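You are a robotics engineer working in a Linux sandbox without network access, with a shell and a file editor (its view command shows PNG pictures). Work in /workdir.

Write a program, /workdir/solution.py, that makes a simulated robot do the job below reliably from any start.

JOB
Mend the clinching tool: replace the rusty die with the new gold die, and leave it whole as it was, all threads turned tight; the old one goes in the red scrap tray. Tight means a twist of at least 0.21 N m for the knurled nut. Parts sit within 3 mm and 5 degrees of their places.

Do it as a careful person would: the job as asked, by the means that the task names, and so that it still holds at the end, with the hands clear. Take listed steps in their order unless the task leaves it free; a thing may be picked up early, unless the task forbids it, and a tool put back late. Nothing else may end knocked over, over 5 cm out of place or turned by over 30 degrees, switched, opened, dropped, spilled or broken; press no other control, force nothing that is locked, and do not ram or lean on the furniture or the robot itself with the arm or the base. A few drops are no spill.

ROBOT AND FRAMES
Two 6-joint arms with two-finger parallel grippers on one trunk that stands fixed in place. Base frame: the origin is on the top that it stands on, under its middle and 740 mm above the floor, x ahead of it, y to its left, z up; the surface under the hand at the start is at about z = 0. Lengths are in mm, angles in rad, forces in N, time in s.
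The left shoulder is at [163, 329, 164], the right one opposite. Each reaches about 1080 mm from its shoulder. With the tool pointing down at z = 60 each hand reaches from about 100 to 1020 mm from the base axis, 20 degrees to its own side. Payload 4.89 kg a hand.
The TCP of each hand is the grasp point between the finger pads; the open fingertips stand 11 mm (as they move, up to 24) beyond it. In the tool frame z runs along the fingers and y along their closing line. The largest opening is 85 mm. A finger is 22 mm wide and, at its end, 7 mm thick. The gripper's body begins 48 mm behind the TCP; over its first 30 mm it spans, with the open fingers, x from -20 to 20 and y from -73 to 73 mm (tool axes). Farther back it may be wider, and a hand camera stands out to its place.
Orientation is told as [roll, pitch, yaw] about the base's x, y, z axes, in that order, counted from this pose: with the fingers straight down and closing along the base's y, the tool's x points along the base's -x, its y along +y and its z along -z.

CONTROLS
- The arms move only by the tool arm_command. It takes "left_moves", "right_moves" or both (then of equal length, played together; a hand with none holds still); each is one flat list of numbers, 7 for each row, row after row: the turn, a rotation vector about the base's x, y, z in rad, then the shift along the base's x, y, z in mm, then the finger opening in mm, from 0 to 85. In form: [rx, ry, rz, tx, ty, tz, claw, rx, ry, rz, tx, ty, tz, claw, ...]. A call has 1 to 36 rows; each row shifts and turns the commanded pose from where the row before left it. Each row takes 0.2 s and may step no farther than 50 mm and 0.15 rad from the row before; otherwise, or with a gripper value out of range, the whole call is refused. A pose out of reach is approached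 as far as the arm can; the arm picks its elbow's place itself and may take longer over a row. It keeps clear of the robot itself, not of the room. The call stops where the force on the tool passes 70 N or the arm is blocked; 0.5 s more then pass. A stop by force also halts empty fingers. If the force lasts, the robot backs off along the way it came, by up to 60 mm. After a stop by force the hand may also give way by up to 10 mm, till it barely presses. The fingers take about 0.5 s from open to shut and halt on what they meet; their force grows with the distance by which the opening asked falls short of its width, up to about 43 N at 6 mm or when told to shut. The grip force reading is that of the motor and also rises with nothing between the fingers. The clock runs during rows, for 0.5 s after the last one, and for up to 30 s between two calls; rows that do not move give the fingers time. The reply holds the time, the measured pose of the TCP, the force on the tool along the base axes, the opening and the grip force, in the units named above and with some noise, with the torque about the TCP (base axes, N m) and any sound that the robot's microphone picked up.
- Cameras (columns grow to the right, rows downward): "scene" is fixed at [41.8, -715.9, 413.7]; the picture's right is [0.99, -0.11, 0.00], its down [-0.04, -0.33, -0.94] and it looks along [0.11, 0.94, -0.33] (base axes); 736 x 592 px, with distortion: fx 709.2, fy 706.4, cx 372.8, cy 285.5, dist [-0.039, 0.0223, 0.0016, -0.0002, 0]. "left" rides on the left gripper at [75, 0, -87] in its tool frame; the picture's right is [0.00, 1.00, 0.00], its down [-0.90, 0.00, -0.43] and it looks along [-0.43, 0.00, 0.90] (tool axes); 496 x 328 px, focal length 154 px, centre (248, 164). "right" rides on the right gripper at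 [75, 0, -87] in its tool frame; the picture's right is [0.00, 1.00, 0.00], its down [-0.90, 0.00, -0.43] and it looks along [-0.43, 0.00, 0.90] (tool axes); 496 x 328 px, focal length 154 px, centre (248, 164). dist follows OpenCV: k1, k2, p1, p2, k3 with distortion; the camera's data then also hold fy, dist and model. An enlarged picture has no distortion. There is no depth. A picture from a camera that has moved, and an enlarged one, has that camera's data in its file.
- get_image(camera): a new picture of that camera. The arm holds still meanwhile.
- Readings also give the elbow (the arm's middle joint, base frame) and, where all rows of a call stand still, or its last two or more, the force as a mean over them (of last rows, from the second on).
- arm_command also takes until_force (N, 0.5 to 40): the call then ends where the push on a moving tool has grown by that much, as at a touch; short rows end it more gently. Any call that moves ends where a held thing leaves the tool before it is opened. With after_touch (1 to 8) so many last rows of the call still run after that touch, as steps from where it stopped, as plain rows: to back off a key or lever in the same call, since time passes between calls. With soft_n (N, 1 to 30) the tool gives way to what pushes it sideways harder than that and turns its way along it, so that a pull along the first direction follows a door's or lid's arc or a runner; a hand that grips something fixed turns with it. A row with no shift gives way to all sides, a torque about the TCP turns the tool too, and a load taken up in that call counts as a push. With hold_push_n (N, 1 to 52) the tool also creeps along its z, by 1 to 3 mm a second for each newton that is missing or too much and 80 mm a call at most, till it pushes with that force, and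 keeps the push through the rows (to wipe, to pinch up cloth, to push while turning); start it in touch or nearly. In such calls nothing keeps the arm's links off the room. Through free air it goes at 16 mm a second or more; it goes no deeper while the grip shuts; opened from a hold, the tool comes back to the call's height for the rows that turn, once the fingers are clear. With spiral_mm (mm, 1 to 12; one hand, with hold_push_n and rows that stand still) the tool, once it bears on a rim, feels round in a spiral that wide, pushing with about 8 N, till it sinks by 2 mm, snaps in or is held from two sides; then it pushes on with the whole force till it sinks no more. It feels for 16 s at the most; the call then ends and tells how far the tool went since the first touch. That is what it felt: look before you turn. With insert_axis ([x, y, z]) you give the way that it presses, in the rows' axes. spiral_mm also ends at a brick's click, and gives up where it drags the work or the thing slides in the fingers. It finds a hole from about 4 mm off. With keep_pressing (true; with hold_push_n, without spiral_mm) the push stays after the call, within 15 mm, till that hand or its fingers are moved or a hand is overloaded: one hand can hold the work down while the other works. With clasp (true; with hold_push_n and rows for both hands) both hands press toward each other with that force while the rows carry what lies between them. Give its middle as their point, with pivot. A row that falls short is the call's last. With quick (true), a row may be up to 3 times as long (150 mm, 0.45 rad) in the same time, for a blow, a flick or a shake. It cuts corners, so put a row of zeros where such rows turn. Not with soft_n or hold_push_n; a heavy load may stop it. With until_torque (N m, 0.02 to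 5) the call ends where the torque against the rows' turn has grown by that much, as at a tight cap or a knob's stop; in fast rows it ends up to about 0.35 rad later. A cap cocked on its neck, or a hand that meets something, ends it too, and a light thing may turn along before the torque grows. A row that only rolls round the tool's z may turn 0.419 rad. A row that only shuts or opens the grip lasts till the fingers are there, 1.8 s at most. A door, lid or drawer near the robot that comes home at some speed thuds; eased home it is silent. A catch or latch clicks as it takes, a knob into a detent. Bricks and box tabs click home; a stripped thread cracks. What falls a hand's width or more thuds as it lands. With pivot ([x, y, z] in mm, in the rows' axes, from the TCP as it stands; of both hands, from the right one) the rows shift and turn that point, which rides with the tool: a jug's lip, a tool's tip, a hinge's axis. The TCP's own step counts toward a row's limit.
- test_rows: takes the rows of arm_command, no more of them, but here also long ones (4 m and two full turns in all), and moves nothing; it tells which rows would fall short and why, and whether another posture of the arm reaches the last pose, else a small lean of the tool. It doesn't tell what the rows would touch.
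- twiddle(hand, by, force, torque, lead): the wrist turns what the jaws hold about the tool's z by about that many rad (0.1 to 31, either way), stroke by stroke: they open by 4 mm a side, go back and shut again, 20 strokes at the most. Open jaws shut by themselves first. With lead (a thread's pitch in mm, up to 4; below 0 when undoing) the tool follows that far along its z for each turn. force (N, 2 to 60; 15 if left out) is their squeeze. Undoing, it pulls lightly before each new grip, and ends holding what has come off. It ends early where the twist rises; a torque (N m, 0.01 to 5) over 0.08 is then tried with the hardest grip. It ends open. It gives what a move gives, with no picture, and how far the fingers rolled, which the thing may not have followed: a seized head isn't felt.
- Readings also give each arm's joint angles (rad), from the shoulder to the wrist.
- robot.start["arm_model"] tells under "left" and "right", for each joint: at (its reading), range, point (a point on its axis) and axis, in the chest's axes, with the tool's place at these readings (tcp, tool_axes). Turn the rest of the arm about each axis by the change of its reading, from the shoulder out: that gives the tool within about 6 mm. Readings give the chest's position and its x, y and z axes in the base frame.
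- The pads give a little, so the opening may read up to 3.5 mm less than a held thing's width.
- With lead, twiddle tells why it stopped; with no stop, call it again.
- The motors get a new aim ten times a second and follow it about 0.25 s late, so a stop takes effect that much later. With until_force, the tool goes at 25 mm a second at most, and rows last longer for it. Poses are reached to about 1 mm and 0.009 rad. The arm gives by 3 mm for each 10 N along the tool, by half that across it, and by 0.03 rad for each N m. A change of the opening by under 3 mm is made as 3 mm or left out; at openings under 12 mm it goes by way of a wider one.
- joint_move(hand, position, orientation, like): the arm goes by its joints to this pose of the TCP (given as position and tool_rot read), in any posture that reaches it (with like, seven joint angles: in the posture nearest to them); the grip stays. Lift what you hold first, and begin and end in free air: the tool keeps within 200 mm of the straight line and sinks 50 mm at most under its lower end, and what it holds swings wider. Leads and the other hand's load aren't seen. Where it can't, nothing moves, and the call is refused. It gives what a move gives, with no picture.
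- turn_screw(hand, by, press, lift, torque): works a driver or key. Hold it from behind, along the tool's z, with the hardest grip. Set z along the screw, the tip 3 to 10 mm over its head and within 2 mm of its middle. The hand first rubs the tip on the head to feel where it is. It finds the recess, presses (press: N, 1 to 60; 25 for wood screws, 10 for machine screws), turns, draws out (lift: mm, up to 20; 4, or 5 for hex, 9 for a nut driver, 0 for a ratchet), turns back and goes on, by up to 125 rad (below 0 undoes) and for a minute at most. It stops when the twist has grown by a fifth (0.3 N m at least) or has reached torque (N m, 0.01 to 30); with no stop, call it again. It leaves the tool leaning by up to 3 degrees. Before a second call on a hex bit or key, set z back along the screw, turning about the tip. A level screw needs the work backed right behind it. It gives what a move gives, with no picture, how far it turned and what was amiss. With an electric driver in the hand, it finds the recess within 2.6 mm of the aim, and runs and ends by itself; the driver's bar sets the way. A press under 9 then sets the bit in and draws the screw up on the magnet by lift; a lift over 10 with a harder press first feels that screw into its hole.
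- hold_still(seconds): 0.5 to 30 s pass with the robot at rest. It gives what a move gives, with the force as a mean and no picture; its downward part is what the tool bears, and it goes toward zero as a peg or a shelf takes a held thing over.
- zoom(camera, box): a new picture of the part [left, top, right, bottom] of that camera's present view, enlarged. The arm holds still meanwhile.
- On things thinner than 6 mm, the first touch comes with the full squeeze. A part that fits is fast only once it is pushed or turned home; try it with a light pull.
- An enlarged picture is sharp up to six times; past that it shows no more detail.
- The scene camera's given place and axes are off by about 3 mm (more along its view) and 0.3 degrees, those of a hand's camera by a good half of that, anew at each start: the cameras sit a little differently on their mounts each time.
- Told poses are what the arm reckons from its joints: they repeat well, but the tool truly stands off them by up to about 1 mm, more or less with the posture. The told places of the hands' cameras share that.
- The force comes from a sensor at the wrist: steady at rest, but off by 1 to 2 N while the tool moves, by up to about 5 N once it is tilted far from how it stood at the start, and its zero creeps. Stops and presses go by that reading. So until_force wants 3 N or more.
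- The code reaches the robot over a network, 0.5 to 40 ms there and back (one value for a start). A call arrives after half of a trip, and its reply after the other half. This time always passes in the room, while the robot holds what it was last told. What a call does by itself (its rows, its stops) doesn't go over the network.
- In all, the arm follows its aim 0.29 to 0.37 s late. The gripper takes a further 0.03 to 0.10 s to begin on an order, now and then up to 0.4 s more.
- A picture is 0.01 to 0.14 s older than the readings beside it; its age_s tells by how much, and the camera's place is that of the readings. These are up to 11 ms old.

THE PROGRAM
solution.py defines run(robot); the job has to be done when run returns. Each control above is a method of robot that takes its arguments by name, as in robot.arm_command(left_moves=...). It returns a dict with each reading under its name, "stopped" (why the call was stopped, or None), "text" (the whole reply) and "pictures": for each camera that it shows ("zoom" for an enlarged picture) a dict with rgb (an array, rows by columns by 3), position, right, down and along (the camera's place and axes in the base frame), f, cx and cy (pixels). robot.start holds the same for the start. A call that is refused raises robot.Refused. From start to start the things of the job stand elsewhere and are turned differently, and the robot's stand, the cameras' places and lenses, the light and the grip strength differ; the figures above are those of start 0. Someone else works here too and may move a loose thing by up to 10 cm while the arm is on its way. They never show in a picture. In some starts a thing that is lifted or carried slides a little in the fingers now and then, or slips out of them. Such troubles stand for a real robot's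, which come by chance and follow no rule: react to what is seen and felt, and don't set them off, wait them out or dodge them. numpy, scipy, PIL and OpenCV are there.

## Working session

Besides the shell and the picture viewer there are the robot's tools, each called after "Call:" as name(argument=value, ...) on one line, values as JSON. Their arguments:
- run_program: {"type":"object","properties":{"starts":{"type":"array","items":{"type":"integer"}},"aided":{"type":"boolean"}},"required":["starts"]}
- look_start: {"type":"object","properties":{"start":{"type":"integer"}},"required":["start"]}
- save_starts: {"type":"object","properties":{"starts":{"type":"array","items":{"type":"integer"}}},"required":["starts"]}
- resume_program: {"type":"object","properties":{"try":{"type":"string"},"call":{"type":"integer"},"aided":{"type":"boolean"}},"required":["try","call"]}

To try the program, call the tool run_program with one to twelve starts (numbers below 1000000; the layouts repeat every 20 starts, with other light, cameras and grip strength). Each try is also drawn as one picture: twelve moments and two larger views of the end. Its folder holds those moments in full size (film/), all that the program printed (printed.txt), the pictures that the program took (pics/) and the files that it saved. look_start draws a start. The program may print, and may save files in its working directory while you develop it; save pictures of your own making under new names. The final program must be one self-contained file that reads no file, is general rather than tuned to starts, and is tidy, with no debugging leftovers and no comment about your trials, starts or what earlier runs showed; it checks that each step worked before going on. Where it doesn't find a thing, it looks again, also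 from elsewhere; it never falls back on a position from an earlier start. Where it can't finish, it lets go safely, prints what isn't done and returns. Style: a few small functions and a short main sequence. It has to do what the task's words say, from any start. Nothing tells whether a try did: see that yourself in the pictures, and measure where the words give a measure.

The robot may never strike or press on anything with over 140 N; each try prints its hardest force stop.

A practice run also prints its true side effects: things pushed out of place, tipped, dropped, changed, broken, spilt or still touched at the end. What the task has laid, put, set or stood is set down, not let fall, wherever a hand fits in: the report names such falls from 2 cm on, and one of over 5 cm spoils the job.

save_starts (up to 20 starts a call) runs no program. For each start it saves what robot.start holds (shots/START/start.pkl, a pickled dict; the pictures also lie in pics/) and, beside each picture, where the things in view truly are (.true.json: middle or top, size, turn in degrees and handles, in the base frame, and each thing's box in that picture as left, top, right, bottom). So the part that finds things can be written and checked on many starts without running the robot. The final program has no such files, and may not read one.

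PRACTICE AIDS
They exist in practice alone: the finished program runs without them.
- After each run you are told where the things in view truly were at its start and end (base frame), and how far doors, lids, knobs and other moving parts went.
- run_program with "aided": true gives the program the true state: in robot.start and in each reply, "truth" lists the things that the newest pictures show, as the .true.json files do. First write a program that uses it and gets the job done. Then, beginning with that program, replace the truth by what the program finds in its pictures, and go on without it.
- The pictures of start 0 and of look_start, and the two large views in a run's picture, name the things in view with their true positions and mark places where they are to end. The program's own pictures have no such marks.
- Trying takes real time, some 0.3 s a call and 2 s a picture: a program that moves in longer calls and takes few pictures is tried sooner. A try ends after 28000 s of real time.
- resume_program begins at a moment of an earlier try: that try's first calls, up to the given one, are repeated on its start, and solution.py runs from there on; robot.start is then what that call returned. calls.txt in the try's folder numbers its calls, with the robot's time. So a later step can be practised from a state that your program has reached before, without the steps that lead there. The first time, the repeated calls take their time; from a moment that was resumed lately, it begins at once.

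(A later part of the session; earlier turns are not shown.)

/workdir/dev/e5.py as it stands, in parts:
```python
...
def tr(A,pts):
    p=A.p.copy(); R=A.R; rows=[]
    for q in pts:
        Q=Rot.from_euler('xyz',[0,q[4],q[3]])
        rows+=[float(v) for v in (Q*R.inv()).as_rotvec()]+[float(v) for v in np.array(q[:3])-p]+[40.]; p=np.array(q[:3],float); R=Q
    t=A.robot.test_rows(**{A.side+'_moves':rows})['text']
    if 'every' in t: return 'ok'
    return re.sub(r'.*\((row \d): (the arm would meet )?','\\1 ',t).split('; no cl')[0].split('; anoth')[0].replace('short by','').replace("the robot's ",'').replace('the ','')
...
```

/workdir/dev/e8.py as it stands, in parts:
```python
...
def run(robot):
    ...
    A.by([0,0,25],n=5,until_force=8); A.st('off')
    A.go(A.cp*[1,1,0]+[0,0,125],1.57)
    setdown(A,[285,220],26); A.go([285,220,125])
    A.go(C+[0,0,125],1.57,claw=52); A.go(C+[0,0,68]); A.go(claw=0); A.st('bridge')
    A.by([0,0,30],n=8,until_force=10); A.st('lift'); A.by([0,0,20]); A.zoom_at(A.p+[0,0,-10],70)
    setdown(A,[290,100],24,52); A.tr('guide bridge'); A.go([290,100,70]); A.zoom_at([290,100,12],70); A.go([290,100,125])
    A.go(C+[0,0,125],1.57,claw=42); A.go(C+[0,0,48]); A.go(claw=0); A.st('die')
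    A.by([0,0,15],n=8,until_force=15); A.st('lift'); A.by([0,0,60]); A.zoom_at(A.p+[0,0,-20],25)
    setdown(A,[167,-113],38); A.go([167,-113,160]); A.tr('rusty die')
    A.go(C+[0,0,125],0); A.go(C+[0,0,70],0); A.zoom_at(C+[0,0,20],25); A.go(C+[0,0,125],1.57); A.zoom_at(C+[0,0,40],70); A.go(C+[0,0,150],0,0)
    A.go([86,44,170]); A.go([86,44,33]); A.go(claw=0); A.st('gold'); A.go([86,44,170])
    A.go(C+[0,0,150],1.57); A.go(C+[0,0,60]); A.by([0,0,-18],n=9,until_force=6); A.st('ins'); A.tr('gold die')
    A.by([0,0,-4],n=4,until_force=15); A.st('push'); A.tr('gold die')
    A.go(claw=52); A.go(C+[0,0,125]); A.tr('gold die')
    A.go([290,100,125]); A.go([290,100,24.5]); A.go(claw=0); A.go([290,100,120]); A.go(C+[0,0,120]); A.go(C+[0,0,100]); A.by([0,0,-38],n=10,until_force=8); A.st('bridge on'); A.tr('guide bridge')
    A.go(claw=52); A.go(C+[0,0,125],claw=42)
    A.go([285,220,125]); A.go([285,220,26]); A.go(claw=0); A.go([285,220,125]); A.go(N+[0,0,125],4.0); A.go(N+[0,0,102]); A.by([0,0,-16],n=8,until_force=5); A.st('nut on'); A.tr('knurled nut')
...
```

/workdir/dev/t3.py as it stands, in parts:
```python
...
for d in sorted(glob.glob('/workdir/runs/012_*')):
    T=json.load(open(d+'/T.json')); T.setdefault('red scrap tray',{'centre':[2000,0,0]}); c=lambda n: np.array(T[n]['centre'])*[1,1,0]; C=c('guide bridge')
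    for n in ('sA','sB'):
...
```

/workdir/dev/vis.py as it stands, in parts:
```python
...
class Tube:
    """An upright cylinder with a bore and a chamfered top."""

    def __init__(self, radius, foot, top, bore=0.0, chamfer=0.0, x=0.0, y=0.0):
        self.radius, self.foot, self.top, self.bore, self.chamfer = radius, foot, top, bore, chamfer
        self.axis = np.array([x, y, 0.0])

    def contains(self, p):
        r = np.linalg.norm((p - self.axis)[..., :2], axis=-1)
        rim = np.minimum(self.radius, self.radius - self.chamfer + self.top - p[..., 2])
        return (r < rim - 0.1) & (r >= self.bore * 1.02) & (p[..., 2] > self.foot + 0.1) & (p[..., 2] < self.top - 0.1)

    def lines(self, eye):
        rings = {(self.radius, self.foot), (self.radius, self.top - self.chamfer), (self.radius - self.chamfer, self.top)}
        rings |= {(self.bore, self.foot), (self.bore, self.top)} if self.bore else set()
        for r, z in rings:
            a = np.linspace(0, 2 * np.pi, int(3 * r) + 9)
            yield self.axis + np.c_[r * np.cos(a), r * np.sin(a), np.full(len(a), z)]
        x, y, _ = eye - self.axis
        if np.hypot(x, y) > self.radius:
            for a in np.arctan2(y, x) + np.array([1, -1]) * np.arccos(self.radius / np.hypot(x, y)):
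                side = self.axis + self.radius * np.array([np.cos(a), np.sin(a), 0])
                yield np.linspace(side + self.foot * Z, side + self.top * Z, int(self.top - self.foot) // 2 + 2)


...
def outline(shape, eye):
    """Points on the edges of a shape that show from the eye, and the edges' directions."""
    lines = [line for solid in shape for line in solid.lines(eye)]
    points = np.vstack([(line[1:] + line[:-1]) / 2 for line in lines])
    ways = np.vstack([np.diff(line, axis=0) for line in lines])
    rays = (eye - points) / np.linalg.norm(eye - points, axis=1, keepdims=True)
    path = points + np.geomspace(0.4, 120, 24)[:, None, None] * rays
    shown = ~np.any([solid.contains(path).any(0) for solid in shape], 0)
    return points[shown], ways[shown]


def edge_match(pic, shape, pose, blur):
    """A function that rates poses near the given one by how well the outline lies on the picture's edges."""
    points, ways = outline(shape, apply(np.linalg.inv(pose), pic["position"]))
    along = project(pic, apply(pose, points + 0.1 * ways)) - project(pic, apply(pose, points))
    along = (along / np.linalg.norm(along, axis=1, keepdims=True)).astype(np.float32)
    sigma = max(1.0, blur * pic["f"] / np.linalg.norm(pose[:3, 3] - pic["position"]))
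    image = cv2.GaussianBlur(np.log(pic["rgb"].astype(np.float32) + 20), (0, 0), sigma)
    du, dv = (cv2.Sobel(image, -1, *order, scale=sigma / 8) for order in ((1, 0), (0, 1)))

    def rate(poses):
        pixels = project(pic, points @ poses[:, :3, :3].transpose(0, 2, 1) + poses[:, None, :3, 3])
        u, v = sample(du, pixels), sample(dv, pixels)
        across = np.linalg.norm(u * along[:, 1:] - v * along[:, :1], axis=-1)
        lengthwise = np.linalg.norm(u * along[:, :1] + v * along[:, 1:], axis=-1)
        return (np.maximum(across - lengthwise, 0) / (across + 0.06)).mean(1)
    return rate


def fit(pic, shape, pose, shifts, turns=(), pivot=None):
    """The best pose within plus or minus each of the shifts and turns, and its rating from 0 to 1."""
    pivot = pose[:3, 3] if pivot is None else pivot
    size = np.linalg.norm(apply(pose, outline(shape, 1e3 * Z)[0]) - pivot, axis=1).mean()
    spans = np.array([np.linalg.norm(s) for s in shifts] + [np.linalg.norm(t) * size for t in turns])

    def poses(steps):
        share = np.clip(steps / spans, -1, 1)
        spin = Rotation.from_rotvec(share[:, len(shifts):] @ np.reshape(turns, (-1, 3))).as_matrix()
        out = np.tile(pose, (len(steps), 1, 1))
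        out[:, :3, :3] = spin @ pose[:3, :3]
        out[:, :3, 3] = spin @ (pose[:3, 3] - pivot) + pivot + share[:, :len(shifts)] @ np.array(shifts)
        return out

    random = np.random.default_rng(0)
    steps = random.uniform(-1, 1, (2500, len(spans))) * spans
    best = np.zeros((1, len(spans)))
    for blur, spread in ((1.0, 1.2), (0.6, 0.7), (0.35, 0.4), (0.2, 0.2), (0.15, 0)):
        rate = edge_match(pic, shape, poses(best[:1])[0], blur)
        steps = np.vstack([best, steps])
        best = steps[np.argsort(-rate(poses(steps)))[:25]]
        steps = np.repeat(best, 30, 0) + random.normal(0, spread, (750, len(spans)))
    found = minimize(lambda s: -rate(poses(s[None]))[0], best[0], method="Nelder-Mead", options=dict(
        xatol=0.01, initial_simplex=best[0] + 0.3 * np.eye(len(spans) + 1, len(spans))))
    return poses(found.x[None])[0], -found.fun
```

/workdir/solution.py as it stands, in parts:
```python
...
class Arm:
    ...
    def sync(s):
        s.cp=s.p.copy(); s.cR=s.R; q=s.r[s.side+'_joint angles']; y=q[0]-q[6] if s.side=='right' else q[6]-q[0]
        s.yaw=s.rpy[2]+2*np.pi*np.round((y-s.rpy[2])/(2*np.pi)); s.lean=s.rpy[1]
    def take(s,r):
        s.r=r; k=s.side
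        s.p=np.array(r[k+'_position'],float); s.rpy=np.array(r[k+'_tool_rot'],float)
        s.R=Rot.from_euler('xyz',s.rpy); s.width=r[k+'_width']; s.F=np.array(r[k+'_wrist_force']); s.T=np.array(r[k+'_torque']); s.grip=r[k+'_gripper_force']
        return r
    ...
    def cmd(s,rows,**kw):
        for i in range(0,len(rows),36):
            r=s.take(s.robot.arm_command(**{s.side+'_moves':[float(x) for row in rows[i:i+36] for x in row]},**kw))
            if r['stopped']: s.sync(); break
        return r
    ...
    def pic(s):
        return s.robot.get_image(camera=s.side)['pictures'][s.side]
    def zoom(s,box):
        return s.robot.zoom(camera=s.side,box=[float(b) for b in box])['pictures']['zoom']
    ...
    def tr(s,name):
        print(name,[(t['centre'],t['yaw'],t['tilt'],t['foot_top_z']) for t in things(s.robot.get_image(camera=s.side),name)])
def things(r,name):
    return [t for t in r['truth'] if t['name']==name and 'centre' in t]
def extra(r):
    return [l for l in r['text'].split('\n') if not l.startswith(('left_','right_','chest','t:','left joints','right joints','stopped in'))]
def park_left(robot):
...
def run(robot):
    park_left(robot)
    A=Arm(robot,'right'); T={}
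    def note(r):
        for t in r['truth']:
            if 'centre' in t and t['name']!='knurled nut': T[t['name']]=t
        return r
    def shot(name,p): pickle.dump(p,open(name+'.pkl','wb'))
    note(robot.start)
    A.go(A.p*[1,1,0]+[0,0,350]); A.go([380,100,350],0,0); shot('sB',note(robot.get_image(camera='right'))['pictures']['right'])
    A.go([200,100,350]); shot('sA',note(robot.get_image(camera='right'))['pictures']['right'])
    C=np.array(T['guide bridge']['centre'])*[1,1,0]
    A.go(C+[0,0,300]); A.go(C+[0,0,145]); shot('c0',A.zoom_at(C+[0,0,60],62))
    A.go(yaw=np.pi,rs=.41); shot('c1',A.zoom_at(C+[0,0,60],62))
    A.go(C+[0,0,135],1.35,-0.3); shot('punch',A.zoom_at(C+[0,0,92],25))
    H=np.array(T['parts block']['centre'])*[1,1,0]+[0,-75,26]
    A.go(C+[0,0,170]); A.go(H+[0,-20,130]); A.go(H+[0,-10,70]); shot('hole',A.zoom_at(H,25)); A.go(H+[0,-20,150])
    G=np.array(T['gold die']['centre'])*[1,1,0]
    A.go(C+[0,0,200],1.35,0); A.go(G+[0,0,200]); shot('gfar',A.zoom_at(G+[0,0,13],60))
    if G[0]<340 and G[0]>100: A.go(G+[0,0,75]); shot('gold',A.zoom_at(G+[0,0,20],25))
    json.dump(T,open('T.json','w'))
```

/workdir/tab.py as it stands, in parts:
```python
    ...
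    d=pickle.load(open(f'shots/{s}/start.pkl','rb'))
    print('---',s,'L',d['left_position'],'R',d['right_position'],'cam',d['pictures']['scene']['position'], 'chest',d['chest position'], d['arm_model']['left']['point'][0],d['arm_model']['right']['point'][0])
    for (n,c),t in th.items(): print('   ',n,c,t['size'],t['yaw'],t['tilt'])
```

```bash
cd /workdir/dev; cat > main.py <<'E'
"""Replaces the rusty die of the clinching tool by the gold one.

The right hand takes the tool apart, puts the old die in the tray and builds the tool up again in the
leaflet's order. Its camera finds each thing by colour, then measures it by fitting its outline.
"""
import cv2
import numpy as np
from numpy.linalg import inv, norm
from scipy.optimize import minimize
from scipy.spatial.transform import Rotation

X, Y, Z = np.eye(3)
TURN = 2 * np.pi
TIP = 23.5                  # fingertips beyond the TCP when they hold a part
PITCH = 1.25                # of the studs
TIGHT = 0.33                # twist that the nuts are given, N m
GOOD_FIT = 0.3
VIEWS = [(200, 100, 350), (380, 100, 350), (300, -150, 350), (280, 350, 350)]
TONES = {"table": (0, 0), "blue": (-0.05, 0.42), "grey": (0.16, 0.1), "gold": (0.38, -0.8),
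         "wood": (0.38, -0.23), "red": (0.85, 0.04), "rust": (0.63, -0.18)}
CELL = 3.0
GRID = np.mgrid[-150:750:CELL, -600:800:CELL, 0:1][..., 0].transpose(1, 2, 0)


class Failed(Exception):
    """A step did not work."""


# ---------------------------------------------------------------- shapes

def frame(x=0.0, y=0.0, z=0.0, roll=0.0, pitch=0.0, yaw=0.0):
    pose = np.eye(4)
    pose[:3, :3] = Rotation.from_euler("xyz", [roll, pitch, yaw]).as_matrix()
    pose[:3, 3] = x, y, z
    return pose


def apply(pose, points):
    return np.asarray(points) @ pose[:3, :3].T + pose[:3, 3]


def heading(pose):
    return np.arctan2(pose[1, 0], pose[0, 0])


def raised(goal, by):
    return goal + [0, 0, by, 0, 0, 0]


class Tube:
    """An upright cylinder with a bore and a chamfered top."""

    def __init__(self, radius, foot, top, bore=0.0, chamfer=0.0, x=0.0):
        self.radius, self.foot, self.top, self.bore, self.chamfer, self.axis = radius, foot, top, bore, chamfer, x * X

    def gap(self, points):
        r, z = norm((points - self.axis)[..., :2], axis=-1), points[..., 2]
        rim = np.minimum(self.radius, self.radius - self.chamfer + self.top - np.minimum(z, self.top))
        return np.max([r - rim, self.bore - r - 1e3 * (not self.bore), self.foot - z, z - self.top], 0)

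    def lines(self, eye):
        rings = {(self.radius, self.foot), (self.radius, self.top - self.chamfer), (self.radius - self.chamfer, self.top)}
        rings |= {(self.bore, self.foot), (self.bore, self.top)} if self.bore else set()
        for r, z in rings:
            a = np.linspace(0, TURN, int(3 * r) + 9)
            yield self.axis + np.c_[r * np.cos(a), r * np.sin(a), np.full(len(a), z)]
        x, y, _ = eye - self.axis
        if np.hypot(x, y) > self.radius:
            for a in np.arctan2(y, x) + np.array([1, -1]) * np.arccos(self.radius / np.hypot(x, y)):
                side = self.axis + self.radius * np.array([np.cos(a), np.sin(a), 0])
                yield np.linspace(side + self.foot * Z, side + self.top * Z, int(self.top - self.foot) // 2 + 2)


class Box:
    def __init__(self, length, width, foot, top, x=0.0):
        self.half, self.top = np.array([length, width, top - foot]) / 2, top
        self.middle = x * X + (top + foot) / 2 * Z

    def gap(self, points):
        return (np.abs(points - self.middle) - self.half).max(-1)

    def lines(self, eye):
        for k in range(3):
            for signs in ([1, 1, 1], [1, 1, -1], [1, -1, 1], [1, -1, -1]):
                end = self.half * np.roll(signs, k)
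                yield self.middle + np.linspace(end, end - 2 * end[k] * np.eye(3)[k], int(self.half[k] / 2) + 2)


class Thing:
    """Something on the bench. A part also has the height over its foot down to which the fingers reach."""

    def __init__(self, name, colour, size, shape, low=0.0):
        self.name, self.colour, self.size, self.shape, self.low = name, colour, size, shape, low
        self.top = max(solid.top for solid in shape)
        self.points = np.vstack([line for solid in shape for line in solid.lines(1e3 * Z)])
        self.round = isinstance(shape[0], Tube)
        self.pose = self.place = None

    def gap(self, points):
        return np.min([solid.gap(apply(inv(self.pose), points)) for solid in self.shape], 0)


class Place:
    """Where a part stands: its pose on a carrier, and how far it must rise to come clear."""

    def __init__(self, pose, depth=0.0, carrier=None):
        self.local, self.depth, self.carrier = pose, depth, carrier

    @property
    def pose(self):
        return self.local if self.carrier is None else self.carrier.pose @ self.local


# ---------------------------------------------------------------- pictures

def project(pic, points):
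    """Pixel columns and rows of points."""
    ray = np.asarray(points) - pic["position"]
    depth = np.maximum(ray @ pic["along"], 1.0)
    return np.stack([pic["cx"] + pic["f"] * (ray @ pic["right"]) / depth,
                     pic["cy"] + pic["f"] * (ray @ pic["down"]) / depth], -1)


def sample(image, pixels):
    return cv2.remap(image.astype(np.float32), (pixels - 0.5).astype(np.float32), None, cv2.INTER_LINEAR)


def tones(pic):
    """Log of red over green, of blue over green and of green, for each pixel."""
    red, green, blue = np.log(cv2.GaussianBlur(pic["rgb"], (0, 0), 0.7) + 4.0).transpose(2, 0, 1)
    return np.dstack([red - green, blue - green, green])


def silhouette(pic, thing):
    hull = cv2.convexHull(project(pic, apply(thing.pose, thing.points)).astype(np.int32))
    return cv2.dilate(cv2.fillConvexPoly(np.zeros(pic["rgb"].shape[:2], np.uint8), hull, 1), np.ones((5, 5))) > 0


def match_box(chart, length, width, yaws, open_end=False):
    """Rating, place and turn of the rectangle that best fits a chart of votes from -1 to 1."""
    reach = int(np.hypot(length, width) / 2 / CELL) + 6
    x, y = np.mgrid[-reach:reach + 1, -reach:reach + 1] * CELL
    found = []
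    for yaw in yaws:
        u, v = x * np.cos(yaw) + y * np.sin(yaw), y * np.cos(yaw) - x * np.sin(yaw)
        gap = np.maximum(np.abs(u) - length / 2, np.abs(v) - width / 2)
        inside, around = gap < 0, (gap >= 0) & (gap < 12) & ((u < length / 2) | (not open_end))
        rating = cv2.filter2D(chart, -1, (inside / inside.sum() - around / around.sum()) / 2)
        found.append((rating.max(), frame(*GRID.reshape(-1, 3)[rating.argmax()], yaw=yaw)))
    return max(found, key=lambda match: match[0])


def outline(shape, eye):
    """Points on the edges of a shape that show from the eye, and the edges' directions."""
    lines = [line for solid in shape for line in solid.lines(eye)]
    points = np.vstack([(line[1:] + line[:-1]) / 2 for line in lines])
    ways = np.vstack([np.diff(line, axis=0) for line in lines])
    path = points + np.geomspace(0.4, 120, 24)[:, None, None] * (eye - points) / norm(eye - points, axis=1)[:, None]
    shown = np.min([solid.gap(path).min(0) for solid in shape], 0) > -0.1
    return points[shown], ways[shown]


def edge_match(pic, shape, pose, blur):
    """A function that rates poses near the given one by how well the outline lies on the picture's edges."""
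    points, ways = outline(shape, apply(inv(pose), pic["position"]))
    along = project(pic, apply(pose, points + 0.1 * ways)) - project(pic, apply(pose, points))
    along = (along / (norm(along, axis=1, keepdims=True) + 1e-9)).astype(np.float32)
    sigma = max(1.0, blur * pic["f"] / norm(pose[:3, 3] - pic["position"]))
    image = cv2.GaussianBlur(np.log(pic["rgb"].astype(np.float32) + 20), (0, 0), sigma)
    du, dv = (cv2.Sobel(image, -1, *order, scale=sigma / 8) for order in ((1, 0), (0, 1)))

    def rate(poses):
        pixels = project(pic, points @ poses[:, :3, :3].transpose(0, 2, 1) + poses[:, None, :3, 3])
        u, v = sample(du, pixels), sample(dv, pixels)
        across = norm(u * along[:, 1:] - v * along[:, :1], axis=-1)
        lengthwise = norm(u * along[:, :1] + v * along[:, 1:], axis=-1)
        return (np.maximum(across - lengthwise, 0) / (across + 0.06)).mean(1)
    return rate


def fit(pic, shape, pose, shifts, turns=(), pivot=None):
    """The best pose within plus or minus each of the shifts and turns, and its rating from 0 to 1."""
    pivot = pose[:3, 3] if pivot is None else pivot
    size = norm(apply(pose, outline(shape, 1e3 * Z)[0]) - pivot, axis=1).mean()
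    spans = np.array([norm(shift) for shift in shifts] + [norm(turn) * size for turn in turns])

    def poses(steps):
        share = np.clip(steps / spans, -1, 1)
        spin = Rotation.from_rotvec(share[:, len(shifts):] @ np.reshape(turns, (-1, 3))).as_matrix()
        out = np.tile(pose, (len(steps), 1, 1))
        out[:, :3, :3] = spin @ pose[:3, :3]
        out[:, :3, 3] = spin @ (pose[:3, 3] - pivot) + pivot + share[:, :len(shifts)] @ np.array(shifts)
        return out

    random = np.random.default_rng(0)
    steps = random.uniform(-1, 1, (2500, len(spans))) * spans
    best = np.zeros((1, len(spans)))
    for blur, spread in ((1.0, 1.2), (0.6, 0.7), (0.35, 0.4), (0.2, 0.2), (0.15, 0)):
        rate = edge_match(pic, shape, poses(best[:1])[0], blur)
        steps = np.vstack([best, steps])
        best = steps[np.argsort(-rate(poses(steps)))[:25]]
        steps = np.repeat(best, 30, 0) + random.normal(0, spread, (750, len(spans)))
    found = minimize(lambda step: -rate(poses(step[None]))[0], best[0], method="Nelder-Mead", options=dict(
        xatol=0.01, initial_simplex=best[0] + 0.3 * np.eye(len(spans) + 1, len(spans))))
    return poses(found.x[None])[0], -found.fun


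# ---------------------------------------------------------------- the hand

class Hand:
    """One arm with its camera. Its goals are x, y, z, roll, pitch and a yaw that counts whole turns."""

    SLACK = np.repeat([0.5, 0.004], 3)

    def __init__(self, robot, side):
        self.robot, self.side, self.claw = robot, side, 85.0
        self.read(robot.start, None)
        self.base = np.array(robot.start["arm_model"][side]["point"][0], float)
        pic, back = robot.start["pictures"][side], inv(self.pose)
        self.camera = dict(pic, position=apply(back, pic["position"]),
                           **{axis: back[:3, :3] @ pic[axis] for axis in ("right", "down", "along")})
        self.camera_error = np.zeros(3)

    def read(self, reply, aim):
        position, turn, joints, force, torque, width = (np.array(reply[f"{self.side}_{key}"], float) for key in (
            "position", "tool_rot", "joint angles", "wrist_force", "torque", "width"))
        turn[2] += TURN * np.round((joints[0] - joints[6] - turn[2]) / TURN)
        self.at, self.force, self.twist, self.width = np.r_[position, turn], force, torque[2], float(width)
        self.aim = self.at if aim is None else self.at + np.clip(0.7 * (aim - self.at), -self.SLACK, self.SLACK)
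        self.pose = frame(*self.at)

    def rows(self, goals, step, turn):
        rows = []
        for start, goal in zip([self.aim, *goals], goals):
            count = int(max(norm((goal - start)[:3]) / step, norm((goal - start)[3:]) / turn)) + 1
            path = np.linspace(start, goal, count + 1)
            spins = Rotation.from_euler("xyz", path[:, 3:])
            rows += np.c_[(spins[1:] * spins[:-1].inv()).as_rotvec(), np.diff(path[:, :3], axis=0),
                          np.full(count, self.claw)].tolist()
        return rows

    def move(self, *goals, claw=None, step=40, turn=0.14, **options):
        """Passes through the goals. Tells whether it did so without being stopped."""
        self.claw = self.claw if claw is None else claw
        goals = goals or [self.aim]
        rows = self.rows(goals, step, turn)
        for first in range(0, len(rows), 36):
            reply = self.robot.arm_command(**{f"{self.side}_moves": sum(rows[first:first + 36], [])}, **options)
            if reply["stopped"]:
                break
        self.read(reply, None if reply["stopped"] else goals[-1])
        return not reply["stopped"]

    def reaches(self, goals):
        rows = self.rows(goals, 400, 1.0)
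        return "every row is in reach" in self.robot.test_rows(**{f"{self.side}_moves": sum(rows, [])})["text"]

    def picture(self, point=None, radius=None):
        """The camera's whole view, or the part of it around a point."""
        half = middle = whole = np.array(self.camera["rgb"].shape[1::-1]) / 2
        if point is not None:
            local = apply(inv(self.pose), point) - self.camera_error
            depth = (local - self.camera["position"]) @ self.camera["along"]
            half = whole * np.clip(self.camera["f"] * radius / depth / whole[1], 0.17, 1)
            middle = np.clip(project(self.camera, local), half, 2 * whole - half)
        pic = self.robot.zoom(camera=self.side, box=np.r_[middle - half, middle + half].tolist())["pictures"]["zoom"]
        pic = dict(pic, **{axis: np.array(pic[axis], float) for axis in ("right", "down", "along")})
        return dict(pic, position=pic["position"] + self.pose[:3, :3] @ self.camera_error)

    def body(self, goal, opening):
        """Middles and radii of balls that fill the gripper, its camera and the wrist at a goal."""
        finger = [(-7, 4, -19, 4), (7, 4, -19, 4), (0, 8, 5, 12), (0, 18, 30, 15), (0, 50 - opening / 2, 60, 23)]
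        balls = np.array([(x, side * (y + opening / 2), z, r) for x, y, z, r in finger for side in (-1, 1)]
                         + [(0, 0, 110, 50), (-78, 0, 92, 28), (0, 0, 180, 50), (0, 0, 242, 60)])
        pose = frame(*goal)
        middles = apply(pose, balls[:, :3])
        x, y, _ = middles[-1] - self.base
        swing = np.arctan2(y, x) - np.arcsin(133 / max(np.hypot(x, y), 133))
        left = np.array([-np.sin(swing), np.cos(swing), 0])
        inward = np.cross(pose[:3, 2], left)
        joint = middles[-1] + 100 * inward / norm(inward)
        return np.vstack([middles, joint, joint - 127 * left]), np.r_[balls[:, 3], 60, 60]


def swing_aside(hand):
    """Takes the left arm out of the way of the right one."""
    x, y, _ = hand.at[:3] - hand.base
    start = np.arctan2(y, x)
    arc = [np.r_[hand.base[:2] + 560 * np.array([np.cos(a), np.sin(a)]), 400, 0, 0, a - start]
           for a in np.linspace(start, np.radians(150), 7)[1:]]
    if not hand.move(raised(hand.aim, 400 - hand.aim[2]), *arc):
        raise Failed("the left arm could not move aside")


def grip_on(part, lean):
    """The pose of an upright part in a hand that leans by so much."""
    return inv(frame(z=part.low + 5 + 11 * abs(np.sin(lean)), pitch=lean) @ frame(z=TIP - 5))


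def goal_for(pose, yaw, grip):
    """The hand's goal that has a gripped part stand upright at this place, turned to this yaw."""
    hand = frame(*pose[:3, 3], yaw=yaw) @ inv(grip)
    turn = Rotation.from_matrix(hand[:3, :3]).as_euler("xyz")
    return np.r_[hand[:3, 3], turn[:2], turn[2] + TURN * np.round((yaw - turn[2]) / TURN)]


# ---------------------------------------------------------------- the work

class Bench:
    """The things on the bench, and what the right hand does with them."""

    def __init__(self, robot):
        die = [Tube(10, 0, 8), Tube(14, 8, 26, 4.5, 1), Tube(4.7, 8, 23.3)]
        nut = [Tube(8, 0, 5.5, 4.4), Tube(14, 5.5, 17, 4.4, 1)]
        self.base = Thing("tool", "grey", (220, 100), [Box(220, 100, 0, 12), Box(170, 60, 12, 22)] + [
            Tube(radius, 22, top, x=x) for x in (-60, 60) for radius, top in ((12, 44), (4, 72))])
        self.leaflet = Thing("leaflet", "grey", (40, 420), [Box(60, 420, 0, 297, x=30)])
        self.block = Thing("parts block", "wood", (200, 70), [Box(200, 70, 0, 26)])
        self.tray = Thing("scrap tray", "red", (140, 110), [Box(140, 110, 0, 35)])
        self.punch = Thing("punch", "grey", (28, 28), [Tube(3, 0, 6), Tube(6, 6, 43.5), Tube(14, 43.5, 55.5, 0, 1)], 43.5)
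        self.sleeve = Thing("sleeve", "red", (30, 30), [Tube(15, 0, 30, 9.6)], 8)
        self.nuts = [Thing(f"{which} nut", "grey", (28, 28), nut, 2.5) for which in ("first", "second")]
        self.bridge = Thing("bridge", "blue", (150, 36), [Box(150, 36, 0, 12), Tube(9, 12, 17, 7.1, 0.7)], 2)
        self.old_die = Thing("rusty die", "rust", (28, 28), die, 10.5)
        self.new_die = Thing("gold die", "gold", (28, 28), die, 10.5)
        self.homes = {part: Place(frame(x=x, z=z), depth, self.base) for part, x, z, depth in (
            (self.old_die, 0, 14, 8), (self.bridge, 0, 44, 28), (self.nuts[0], -60, 56, 16),
            (self.nuts[1], 60, 56, 16), (self.sleeve, 0, 56, 5), (self.punch, 0, 42.5, 43.5))}
        self.things = [self.base, self.leaflet, self.block, self.tray, self.new_die, *self.homes]
        self.hand = Hand(robot, "right")
        self.held = self.grip = self.table_tone = None
        self.table = np.zeros(GRID.shape[:2], bool)

    def others(self, part):
        return [thing for thing in self.things if thing not in (part, self.held) and thing.pose is not None]

    # moving

    def gaps(self, goal, skip=None):
        """How far the hand and its load stay from each thing at a goal."""
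        points, radii = self.hand.body(goal, (skip or self.held).size[1] + 14 if skip or self.held else self.hand.claw)
        if self.held:
            load = apply(frame(*goal) @ self.grip, np.vstack([self.held.points[::3] * [1, k, 1] for k in (0, 1)]))
            points, radii = np.vstack([points, load]), np.r_[radii, np.zeros(len(load))]
        return np.array([thing.gap(points) - radii for thing in self.others(skip)] + [points[:, 2] - radii])

    def route(self, goal):
        """Up, across and down to a goal, no higher than it takes to clear all things."""
        start = self.hand.aim
        count = int(norm((goal - start)[:2]) / 15 + 6 * norm((goal - start)[3:])) + 2
        for height in np.arange(max(start[2], goal[2]), 420, 12):
            ends = [raised(end, height - end[2]) for end in (start, goal)]
            if all(self.gaps(way).min() > 9 for way in np.linspace(*ends, count)):
                break
        return ends + [goal, goal]

    def travel(self, goal, claw=None):
        self.hand.claw = self.hand.claw if claw is None else claw
        for _ in range(3):
            arrived = self.hand.move(*self.route(goal))
            self.check_grip()
            if arrived:
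                return
        raise Failed("the hand is blocked")

    def check_grip(self):
        if self.held and abs(self.hand.width - self.held.size[1]) > 4:
            part, self.held, self.held.place = self.held, None, None
            part.pose = self.hand.pose @ self.grip
            raise Failed(f"the {part.name} left the fingers")

    def stance(self, part, pose, grip):
        """The yaw at which the hand reaches a part at this pose with most room, and how cramped it is there."""
        yaws = np.arange(-4, 8) * np.pi / 6 if part.round else heading(pose) + np.pi * np.arange(-1, 2)
        goals = [goal_for(pose, yaw, grip) for yaw in yaws]
        cramp = [(np.maximum(20 - self.gaps(goal, part)[:, :16], 0) ** 2).sum() + 30 * abs(goal[5] - np.pi / 2)
                 for goal in goals]
        for k in np.argsort(cramp):
            if self.hand.reaches(self.route(raised(goals[k], 60)) + [goals[k]]):
                return yaws[k], cramp[k]
        return None, np.inf

    # looking

    def colours(self, pic):
        """The name of the colour of each pixel."""
        tone = tones(pic)
        if self.table_tone is None:
            self.table_tone = np.median(tone[:len(tone) // 2], (0, 1))
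        tone -= self.table_tone
        nearest = norm(tone[:, :, None, :2] - np.array(list(TONES.values())), axis=-1).argmin(-1)
        return np.where(tone[..., 2] < -1, "dark", np.array(list(TONES))[nearest])

    def spot(self, thing, pic):
        """Rating and rough pose of a thing in a wide picture."""
        names = self.colours(pic)
        own = names == thing.colour
        if thing is self.base:
            own |= np.isin(names, ["blue", "red"])
        for other in self.others(thing):
            if other is self.leaflet or other.colour == thing.colour and thing.low:
                own &= ~silhouette(pic, other)
        votes = np.where(own, 1, np.where(names == "dark", 0, -1))
        if thing is self.leaflet:
            rating, pose = match_box(sample(votes, project(pic, GRID)), *thing.size, np.arange(-0.8, 0.8, 0.03), True)
            return rating, pose @ frame(x=-20, pitch=np.arctan2(135, 265))
        yaws = [0] if thing.round else np.arange(0, np.pi, 0.05)
        return match_box(sample(votes, project(pic, GRID + 18 * Z)), *thing.size, yaws)

    def overlook(self, view):
        self.travel(np.r_[view, 0, 0, 0], None if self.held else 85)
        pic = self.hand.picture()
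        self.table |= sample(self.colours(pic) == "table", project(pic, GRID)) > 0.5
        return pic

    def survey(self):
        """Finds the things from above."""
        wanted, pics = [self.base, self.leaflet, self.block, self.tray, self.new_die], []
        for view in VIEWS:
            pics.append(self.overlook(view))
            for thing in wanted * (len(pics) > 1):
                rating, pose = max((self.spot(thing, pic) for pic in pics), key=lambda match: match[0])
                thing.pose = pose if rating > 0.55 else None
                log("survey", thing, pose, rating)  #D
            if all(thing.pose is not None for thing in wanted):
                return
        raise Failed("not found: " + ", ".join(thing.name for thing in wanted if thing.pose is None))

    def measure_tool(self):
        """Measures the tool from two opposite sides, which also shows how far off the camera sits."""
        whole = [Box(150, 36, 44, 56), Tube(15, 56, 86), Tube(14, 86, 98, 0, 1)]
        whole += [Tube(14, 61.5, 73, 4.4, 1, x) for x in (-60, 60)]
        self.settle_tool(self.base.pose)
        seen = []
        for yaw in (0, np.pi):
            self.travel(np.r_[self.base.pose[:2, 3], 145, 0, 0, yaw])
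            pic = self.hand.picture(apply(self.base.pose, 60 * Z), 66)
            pose, rating = fit(pic, whole, self.base.pose, [14 * X, 14 * Y], [0.1 * Z])
            pose, rating = fit(pic, whole, pose, [5 * X, 3 * Y, 8 * Z], [0.03 * Z])
            log("tool", self.base, pose, rating, pic, whole)  #D
            if rating < GOOD_FIT:
                raise Failed("the tool was not recognised")
            seen.append((pose, self.hand.pose))
        middle = np.mean([pose[:3, 3] for pose, _ in seen], 0) * [1, 1, 0]
        self.hand.camera_error = np.mean([(middle - pose[:3, 3]) @ hand[:3, :3] for pose, hand in seen], 0)
        self.settle_tool(frame(*middle, yaw=np.angle(sum(np.exp(1j * heading(pose)) for pose, _ in seen))))
        note("camera", self.hand.camera_error)  #D

    def settle_tool(self, pose):
        self.base.pose = pose
        for part, home in self.homes.items():
            part.pose, part.place = home.pose, home

    def search(self, thing):
        """Finds a thing that is not where it was: from close by first, then from farther up."""
        x, y = thing.pose[:2, 3]
        for view in [(x + 40, y, 200), *VIEWS]:
            if self.hand.reaches(self.route(np.r_[view, 0, 0, 0])):
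                rating, pose = self.spot(thing, self.overlook(view))
                log("search", thing, pose, rating)  #D
                if rating > 0.5:
                    thing.pose, thing.place = pose, Place(pose)
                    return
        raise Failed(f"the {thing.name} was not found")

    def measure(self, part, pose, shifts, turn=0.0):
        pic = self.hand.picture(apply(pose, part.top / 2 * Z), max(part.size[0] / 2, part.top / 2) + 14)
        pose, rating = fit(pic, part.shape, pose, shifts, [] if part.round or not turn else [turn * Z])
        log("measure", part, pose, rating, pic)  #D
        return pose, rating

    def measure_grip(self):
        """Looks how the part lies in the fingers now."""
        part, pose, (x, y, z) = self.held, self.hand.pose @ self.grip, self.hand.pose[:3, :3].T
        pic = self.hand.picture(apply(pose, part.top / 2 * Z), max(part.size[0] / 2, part.top / 2) + 10)
        kept, kept_rating = fit(pic, part.shape, pose, [0.8 * x, 0.8 * y])
        slid, rating = fit(pic, part.shape, pose, [6 * x, y, 6 * z], [0.25 * y], apply(pose, (part.low + 6) * Z))
        log("kept", part, kept, kept_rating, pic, ref=pose, hand=self.hand.pose)  #D
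        log("slid", part, slid, rating, ref=pose, hand=self.hand.pose)  #D
        self.grip = inv(self.hand.pose) @ (slid if rating > kept_rating + 0.05 else kept)

    def find_hole(self):
        """Measures the hole in the block, below the hand."""
        pose = self.hole.pose @ frame(z=21)
        pic = self.hand.picture(pose[:3, 3], 30)
        found, rating = fit(pic, [Tube(7.25, -0.1, 0)], pose, [16 * X, 16 * Y])
        log("hole", self.block, found, rating, pic, [Tube(7.25, -0.1, 0)], ref=pose)  #D
        self.block.pose = found @ inv(pose) @ self.block.pose
        return rating > 0.5

    # handling

    def free_place(self, part):
        """The nearest place to the tool on the bare table with room for a part and the fingers."""
        room = cv2.distanceTransform(self.table.astype(np.uint8), cv2.DIST_L2, 3) * CELL + 15
        room = np.min([room] + [thing.gap(GRID + 5 * Z) for thing in self.others(part)], 0)
        span = np.ones((1, int((part.size[0] - part.size[1]) / CELL) + 1))
        spots = GRID[(cv2.erode(room, span) > 62) & (norm(GRID, axis=-1) > 190)]
        for spot in spots[np.argsort(norm(spots - self.base.pose[:3, 3], axis=1))][::40][:10]:
            place = Place(frame(*spot, yaw=np.pi / 2))
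            if self.stance(part, place.pose, self.grip if self.held else grip_on(part, 0))[0] is not None:
                return place
        raise Failed(f"there is no room for the {part.name}")

    def pick(self, part, target):
        """Grips a part so that the hand can also reach the target with it, and lifts it clear."""
        for lean in (0, -0.3, 0.3, -0.5):
            grip = grip_on(part, lean)
            if self.stance(part, target.pose, grip)[0] is not None:
                yaw, _ = self.stance(part, part.pose, grip)
                if yaw is not None:
                    break
        else:
            raise Failed(f"the {part.name} or its place is out of reach")
        note("pick", part.name, "yaw", yaw, "lean", lean)  #D
        above = part.top - part.low + 12
        self.travel(raised(goal_for(part.pose, yaw, grip), above), part.size[1] + 16)
        loose = part.place.carrier is not self.base
        pose, rating = self.measure(part, part.pose, [(12 if loose else 2) * axis for axis in (X, Y)], 0.1)
        if rating < GOOD_FIT:
            part.place = None
            raise Failed(f"the {part.name} is not where it was")
        if not part.round:
            yaw += (heading(pose) - yaw + np.pi / 2) % np.pi - np.pi / 2
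        part.pose, goal = pose, goal_for(pose, yaw, grip)
        self.hand.move(raised(goal, above))
        if not self.hand.move(goal, step=5, until_force=8):
            self.hand.move(raised(self.hand.aim, above))
            raise Failed(f"the fingers did not get round the {part.name}")
        self.hand.move(claw=0)
        self.held, self.grip = part, inv(self.hand.pose) @ frame(*pose[:3, 3], yaw=yaw)
        self.grip[1, 3] = 0
        state("gripped", self.hand)  #D
        depth, part.place = part.place.depth, None
        for _ in range(2):
            lifted = self.hand.move(raised(goal, depth + 12), step=5, until_force=25)
            state("lifted", self.hand)  #D
            self.check_grip()
            if lifted:
                return
        raise Failed(f"the {part.name} is stuck")

    def foot(self):
        return (self.hand.pose @ self.grip)[2, 3]

    def lower(self, place):
        """Brings the held part over a place and lowers it till it bears on something."""
        part = self.held
        yaw, _ = self.stance(part, place.pose, self.grip)
        if yaw is None:
            raise Failed(f"the place for the {part.name} is out of reach")
        self.travel(raised(goal_for(place.pose, yaw, self.grip), place.depth + 12))
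        if place.carrier is self.block and not self.find_hole():
            raise Failed("the hole in the block is not where it was")
        self.measure_grip()
        goal = goal_for(place.pose, yaw, self.grip)
        self.hand.move(raised(goal, place.depth + 5))
        state("over", self.hand, goal)  #D
        for force in (5, 14):
            self.hand.move(raised(goal, -force / 3 - 1), step=4, until_force=force)
            state("lowered", self.hand, goal)  #D
            self.check_grip()
            if self.foot() < place.pose[2, 3] + 1.2:
                break
        return self.foot() - place.pose[2, 3]

    def release(self):
        part, self.held = self.held, None
        part.pose = self.hand.pose @ self.grip
        self.hand.move(claw=part.size[1] + 12)
        self.hand.move(raised(self.hand.aim, part.top - part.low + 12), step=15)

    def put(self, place):
        part = self.held
        short = self.lower(place)
        if short > (10 if part in self.nuts and place.carrier is self.base else 2):
            self.hand.move(raised(self.hand.aim, place.depth + 12 - short), step=10)
            raise Failed(f"the {part.name} did not go into its place")
        self.release()
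        part.pose, rating = self.measure(part, place.pose @ frame(z=max(short, 0)), [3 * X, 3 * Y], 0.05)
        if rating < GOOD_FIT:
            raise Failed(f"the {part.name} does not stand in its place")
        part.place = place

    def bring(self, part, place=None):
        """Takes a part to a place, or to a free one on the table."""
        for attempt in range(3):
            try:
                target = place or self.free_place(part)
                if not self.held:
                    if part.place is None:
                        self.search(part)
                    self.pick(part, target)
                return self.put(target)
            except Failed as trouble:
                last = trouble
                note("TROUBLE", trouble)  #D
        raise last

    def stroke(self, nut, start, end, **options):
        """Grips a nut at one yaw and turns it to another, following its thread."""
        x, y, z = self.homes[nut].pose[:3, 3]
        goal = np.array([x, y, z + TIP + 5.5, 0, 0, start])
        self.hand.move(claw=38)
        for _ in range(2):
            if self.hand.move(goal, turn=0.41):
                break
        self.hand.move(claw=0)
        lead = PITCH * (end - start) / TURN
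        return self.hand.move(goal + [0, 0, lead - 0.6 * (lead < 0), 0, 0, end - start], turn=0.41, **options)

    def approach_nut(self, nut):
        goal = goal_for(self.homes[nut].pose, np.pi / 2, grip_on(nut, 0))
        self.travel(raised(goal, 36), 42)
        if not self.hand.move(raised(goal, 3), step=5, until_force=8):
            raise Failed(f"the fingers did not get round the {nut.name}")

    def unscrew(self, nut):
        """Undoes a nut till it follows a light pull, and leaves it on its stud."""
        self.approach_nut(nut)
        for _ in range(12):
            self.stroke(nut, -1.6, 3.9)
            state("undone", self.hand)  #D
            goal, height = self.hand.aim, self.hand.at[2]
            self.hand.move(raised(goal, 3), raised(goal, 3))
            state("pulled", self.hand)  #D
            free = self.hand.at[2] > height + 2
            self.hand.move(goal)
            if free:
                self.hand.move(claw=42)
                self.hand.move(raised(goal, 36), step=15)
                nut.pose, _ = self.measure(nut, nut.pose @ frame(z=7), [0.5 * X, 0.5 * Y, 4 * Z])
                nut.place = Place(inv(self.base.pose) @ nut.pose, 10, self.base)
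                return
        raise Failed(f"the {nut.name} does not come off")

    def tighten(self, nut):
        self.approach_nut(nut)
        for _ in range(12):
            done = self.stroke(nut, 3.9, -1.6, until_torque=0.12)
            state("done up", self.hand)  #D
            if not done:
                break
        for _ in range(14):  #D
            self.hand.move(self.hand.aim - [0, 0, 0, 0, 0, 0.04])  #D
            state("tight", self.hand)  #D
            if abs(self.hand.twist) > 0.4:  #D
                break  #D
        self.hand.move(claw=42)
        self.hand.move(raised(self.hand.aim, 30), step=15)
        nut.pose, _ = self.measure(nut, self.homes[nut].pose, [0.5 * X, 0.5 * Y, 9 * Z])


def run(robot):
    bench = Bench(robot)
    swing_aside(Hand(robot, "left"))
    bench.survey()
    bench.measure_tool()
    ends = [Place(frame(x=x, z=5), 21, bench.block) for x in (-75, 75)]
    bench.hole = min(ends, key=lambda end: norm((end.pose - bench.base.pose)[:3, 3]))
    bench.new_die.place = Place(bench.new_die.pose)
    bench.bring(bench.punch, bench.hole)
    bench.bring(bench.sleeve)
    for nut in bench.nuts:
        bench.unscrew(nut)
        bench.bring(nut)
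    bench.bring(bench.bridge)
    bench.bring(bench.old_die, Place(frame(z=4), 31, bench.tray))
    bench.bring(bench.new_die, bench.homes[bench.old_die])
    bench.bring(bench.bridge, bench.homes[bench.bridge])
    for nut in bench.nuts:
        bench.bring(nut, bench.homes[nut])
        bench.tighten(nut)
    bench.bring(bench.sleeve, bench.homes[bench.sleeve])
    bench.bring(bench.punch, bench.homes[bench.punch])
    bench.travel(raised(bench.hand.aim, 120))
E
cat > debug.py <<'E'


# ================= development wrapper =================
import pickle as _pk, traceback as _tb
from PIL import Image as _Im
np.set_printoptions(precision=2, suppress=True, linewidth=200)
class _Spy:
    def __init__(s, robot):
        s._r = robot; s.start = robot.start; s.Refused = robot.Refused; s.last = robot.start; s.t = 0; s.n = 0; s.truth = []; s.stop = None; s.seen = {}
    def __getattr__(s, k):
        f = getattr(s._r, k)
        def g(**kw):
            r = f(**kw); s.n += 1
            if k != 'test_rows':
                s.last = r; s.t = r.get('t', s.t)
            if k == 'arm_command':
                s.stop = r['stopped']
                ex = [l for l in r['text'].split('\n') if l and not l.startswith(('left_', 'right_', 'chest', 't:', 'left joints', 'right joints', 'truth')) and 'as much as was asked' not in l]
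                if ex: note('  !', [e[:170] for e in ex])
            if r.get('truth'): s.truth = r['truth']
            return r
        return g
SPY = None
_LOG = open('log.txt', 'w')
def note(*a):
    print(f'[{SPY.t:.0f}s #{SPY.n}]', *[round(x, 2) if isinstance(x, float) else x for x in a], file=_LOG, flush=True)
_NAMES = {'tool': 'guide bridge', 'bridge': 'guide bridge', 'sleeve': 'red spring sleeve', 'first nut': 'knurled nut', 'second nut': 'knurled nut', 'scrap tray': 'red scrap tray'}
def log(tag, thing, pose, rating, pic=None, shape=None, ref=None, hand=None):
    c = [t for t in SPY.truth if t['name'] == _NAMES.get(thing.name, thing.name) and 'centre' in t]
    c = sorted(c, key=lambda t: norm(np.array(t['centre'][:2]) - pose[:2, 3]))[:1]
    tr = [(t['centre'][:2], t['foot_top_z'][0], t['yaw'], t['tilt']) for t in c]
    d = ''
    if ref is not None:
        R = np.eye(3) if hand is None else hand[:3, :3]
        d = f'd {(pose[:3, 3] - ref[:3, 3]) @ R} rot {Rotation.from_matrix(pose[:3, :3] @ ref[:3, :3].T).as_rotvec() @ R}'
    note(tag, thing.name, pose[:3, 3].round(1), f'yaw {np.degrees(heading(pose)):.1f}', f'r {rating:.2f}', d, *tr)
    if pic is not None:
        im = np.ascontiguousarray(pic['rgb']).copy()
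        pts, _ = outline(shape or thing.shape, apply(inv(pose), pic['position']))
        for u, v in project(pic, apply(pose, pts)): cv2.circle(im, (int((u - .5) * 16), int((v - .5) * 16)), 14, (0, 255, 0), -1, cv2.LINE_AA, 4)
        cv2.putText(im, f'{SPY.n} {tag} {thing.name} {rating:.2f}', (4, 18), 0, .6, (255, 255, 0), 2)
        _Im.fromarray(im).save(f'o{SPY.n:04d}.jpg', quality=85)
        _pk.dump(dict(pic=pic, pose=pose, ref=ref, hand=hand, name=thing.name, tag=tag, truth=tr), open(f'o{SPY.n:04d}.pkl', 'wb'))
def state(tag, hand, goal=None):
    note(tag, 'at', hand.at[:3].round(1), f'yaw {hand.at[5]:.2f}', '' if goal is None else f'off {(hand.at - goal)[:3].round(1)}', 'w', hand.width, 'F', hand.force, 'T', hand.twist, 'STOP' if SPY.stop else '')
_run = run
def run(robot):
    global SPY
    SPY = _Spy(robot)
    try:
        _run(SPY)
    except Exception:
        note(_tb.format_exc()); print(_tb.format_exc()[-400:])
    note('END')
E
cat > build.py <<'E'
import sys,re
s=open('/workdir/dev/main.py').read()
if sys.argv[1]=='dev': s+=open('/workdir/dev/debug.py').read()+''.join(open('/workdir/dev/'+f).read() for f in sys.argv[2:])
else: s=''.join(l for l in s.splitlines(True) if not l.rstrip().endswith('#D'))
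compile(s,'solution.py','exec'); open('/workdir/solution.py','w').write(s)
E
python3 build.py dev
cat > t4.py <<'E'
import main as M, pickle, glob, json, numpy as np, time
np.set_printoptions(precision=1,suppress=True)
class R: pass
for d in sorted(glob.glob('/workdir/runs/012_*')):
    T=json.load(open(d+'/T.json')); r=R(); r.start=pickle.load(open(f'/workdir/shots/{int(d[-2:])%20}/start.pkl','rb'))
    b=M.Bench(r); pics=[pickle.load(open(f'{d}/{n}.pkl','rb')) for n in('sA','sB')]
    pics=[dict(p,**{k:np.array(p[k]) for k in('position','right','down','along')}) for p in pics]
    for th,n in ((b.base,'guide bridge'),(b.leaflet,'leaflet'),(b.block,'parts block'),(b.tray,'red scrap tray'),(b.new_die,'gold die')):
        t=time.time(); res=[b.spot(th,p) for p in pics]; s,P=max(res,key=lambda m:m[0]); th.pose=P
        c=P[:3,3] if th is not b.leaflet else P[:3,3]+96*np.array([np.cos(M.heading(P)),np.sin(M.heading(P)),0])
        print(d[-2:],n,[round(float(x[0]),2) for x in res],(c-T[n]['centre'])[:2] if n in T else c, round((np.degrees(M.heading(P))-T.get(n,{}).get('yaw',0)+45)%90-45,1),round(time.time()-t,1))
E
python3 t4.py
```

```text
22 guide bridge [0.82, 0.85] [ 2. -2.] -1.2 1.2
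22 leaflet [0.84, 0.85] [-2.1 16. ] -0.7 0.7
22 parts block [0.52, 0.76] [ 3. 11.] -1.2 0.9
22 red scrap tray [0.72, 0.65] [-4.  3.] -0.9 0.7
22 gold die [0.6, 0.71] [-2. -2.] 37.0 0.1
26 guide bridge [0.88, 0.88] [-1. -3.] -1.2 1.1
26 leaflet [0.73, 0.86] [-2.1  8. ] -0.7 0.7
26 parts block [0.53, 0.73] [ 0. 13.] -1.2 0.8
26 red scrap tray [0.69, 0.76] [0. 1.] 0.3 0.7
26 gold die [0.62, 0.62] [-1. -3.] -19.0 0.1
29 guide bridge [0.9, 0.93] [ 4. -1.] -1.2 1.0
29 leaflet [0.85, 0.85] [-0.2  3.3] -1.0 0.7
29 parts block [0.63, 0.76] [5. 3.] -1.2 0.8
29 red scrap tray [0.66, 0.55] [ 165. -252.    0.] 33.2 0.7
29 gold die [0.71, 0.77] [ 5. -4.] 32.0 0.1
30 guide bridge [0.9, 0.74] [0. 2.] 1.7 1.0
30 leaflet [0.86, 0.84] [-2.1 20. ] 0.3 0.7
30 parts block [0.69, 0.76] [ 1. -9.] -1.2 0.8
30 red scrap tray [0.73, 0.65] [1. 9.] 0.3 0.7
30 gold die [0.75, 0.38] [0. 0.] 18.0 0.1
33 guide bridge [0.95, 0.76] [0. 3.] -1.2 1.0
33 leaflet [0.85, 0.85] [-1.8  6.6] -0.4 0.6
33 parts block [0.69, 0.77] [ 4. 10.] -1.2 0.8
33 red scrap tray [0.71, 0.62] [ 5. -9.] 1.5 0.7
33 gold die [0.66, 0.57] [0. 2.] 0.0 0.1
34 guide bridge [0.91, 0.92] [-1.  3.] -1.2 1.0
34 leaflet [0.72, 0.88] [-3.   3.5] -0.1 0.6
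34 parts block [0.57, 0.74] [0. 7.] -1.2 0.8
34 red scrap tray [0.66, 0.62] [ 222. -285.    0.] 36.1 0.7
34 gold die [0.64, 0.33] [-1. -2.] 39.0 0.1
```

```bash
cd /workdir/dev; python3 - <<'E'
s=open('main.py').read()
s=s.replace('''        votes = np.where(own, 1, np.where(names == "dark", 0, -1))
''','''        patches = cv2.connectedComponents((names == "dark").astype(np.uint8))[1]
        fingers = np.isin(patches, patches[-1]) & (names == "dark")
        votes = np.where(own, 1, np.where(fingers, 0, -1))
''')
s=s.replace("thing.pose = pose if rating > 0.55 else None","thing.pose = pose if rating > 0.5 else None")
s=s.replace("project(pic, GRID + 18 * Z)","project(pic, GRID + min(0.7 * thing.top, 24) * Z + 4 * Z * (not thing.round))")
open('main.py','w').write(s)
E
python3 build.py dev; python3 t4.py | grep -E "block|tray"
```

```text
22 parts block [0.54, 0.77] [3. 5.] -1.2 0.8
22 red scrap tray [0.71, 0.68] [-4.  3.] -0.9 0.7
26 parts block [0.55, 0.75] [-3.  7.] -1.2 0.8
26 red scrap tray [0.69, 0.77] [ 3. 16.] 0.3 0.7
29 parts block [0.66, 0.78] [ 5. -3.] -1.2 0.9
29 red scrap tray [0.67, 0.53] [ 183. -252.    0.] 33.2 0.8
30 parts block [0.71, 0.78] [1. 6.] -1.2 0.8
30 red scrap tray [0.72, 0.69] [-2. 15.] 0.3 0.8
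33 parts block [0.73, 0.8] [4. 1.] -1.2 0.9
33 red scrap tray [0.66, 0.64] [-7. 18.] 1.5 0.8
34 parts block [0.61, 0.78] [ 0. -2.] -1.2 0.8
34 red scrap tray [0.66, 0.66] [ 213. -288.    0.] 37.2 0.8
```

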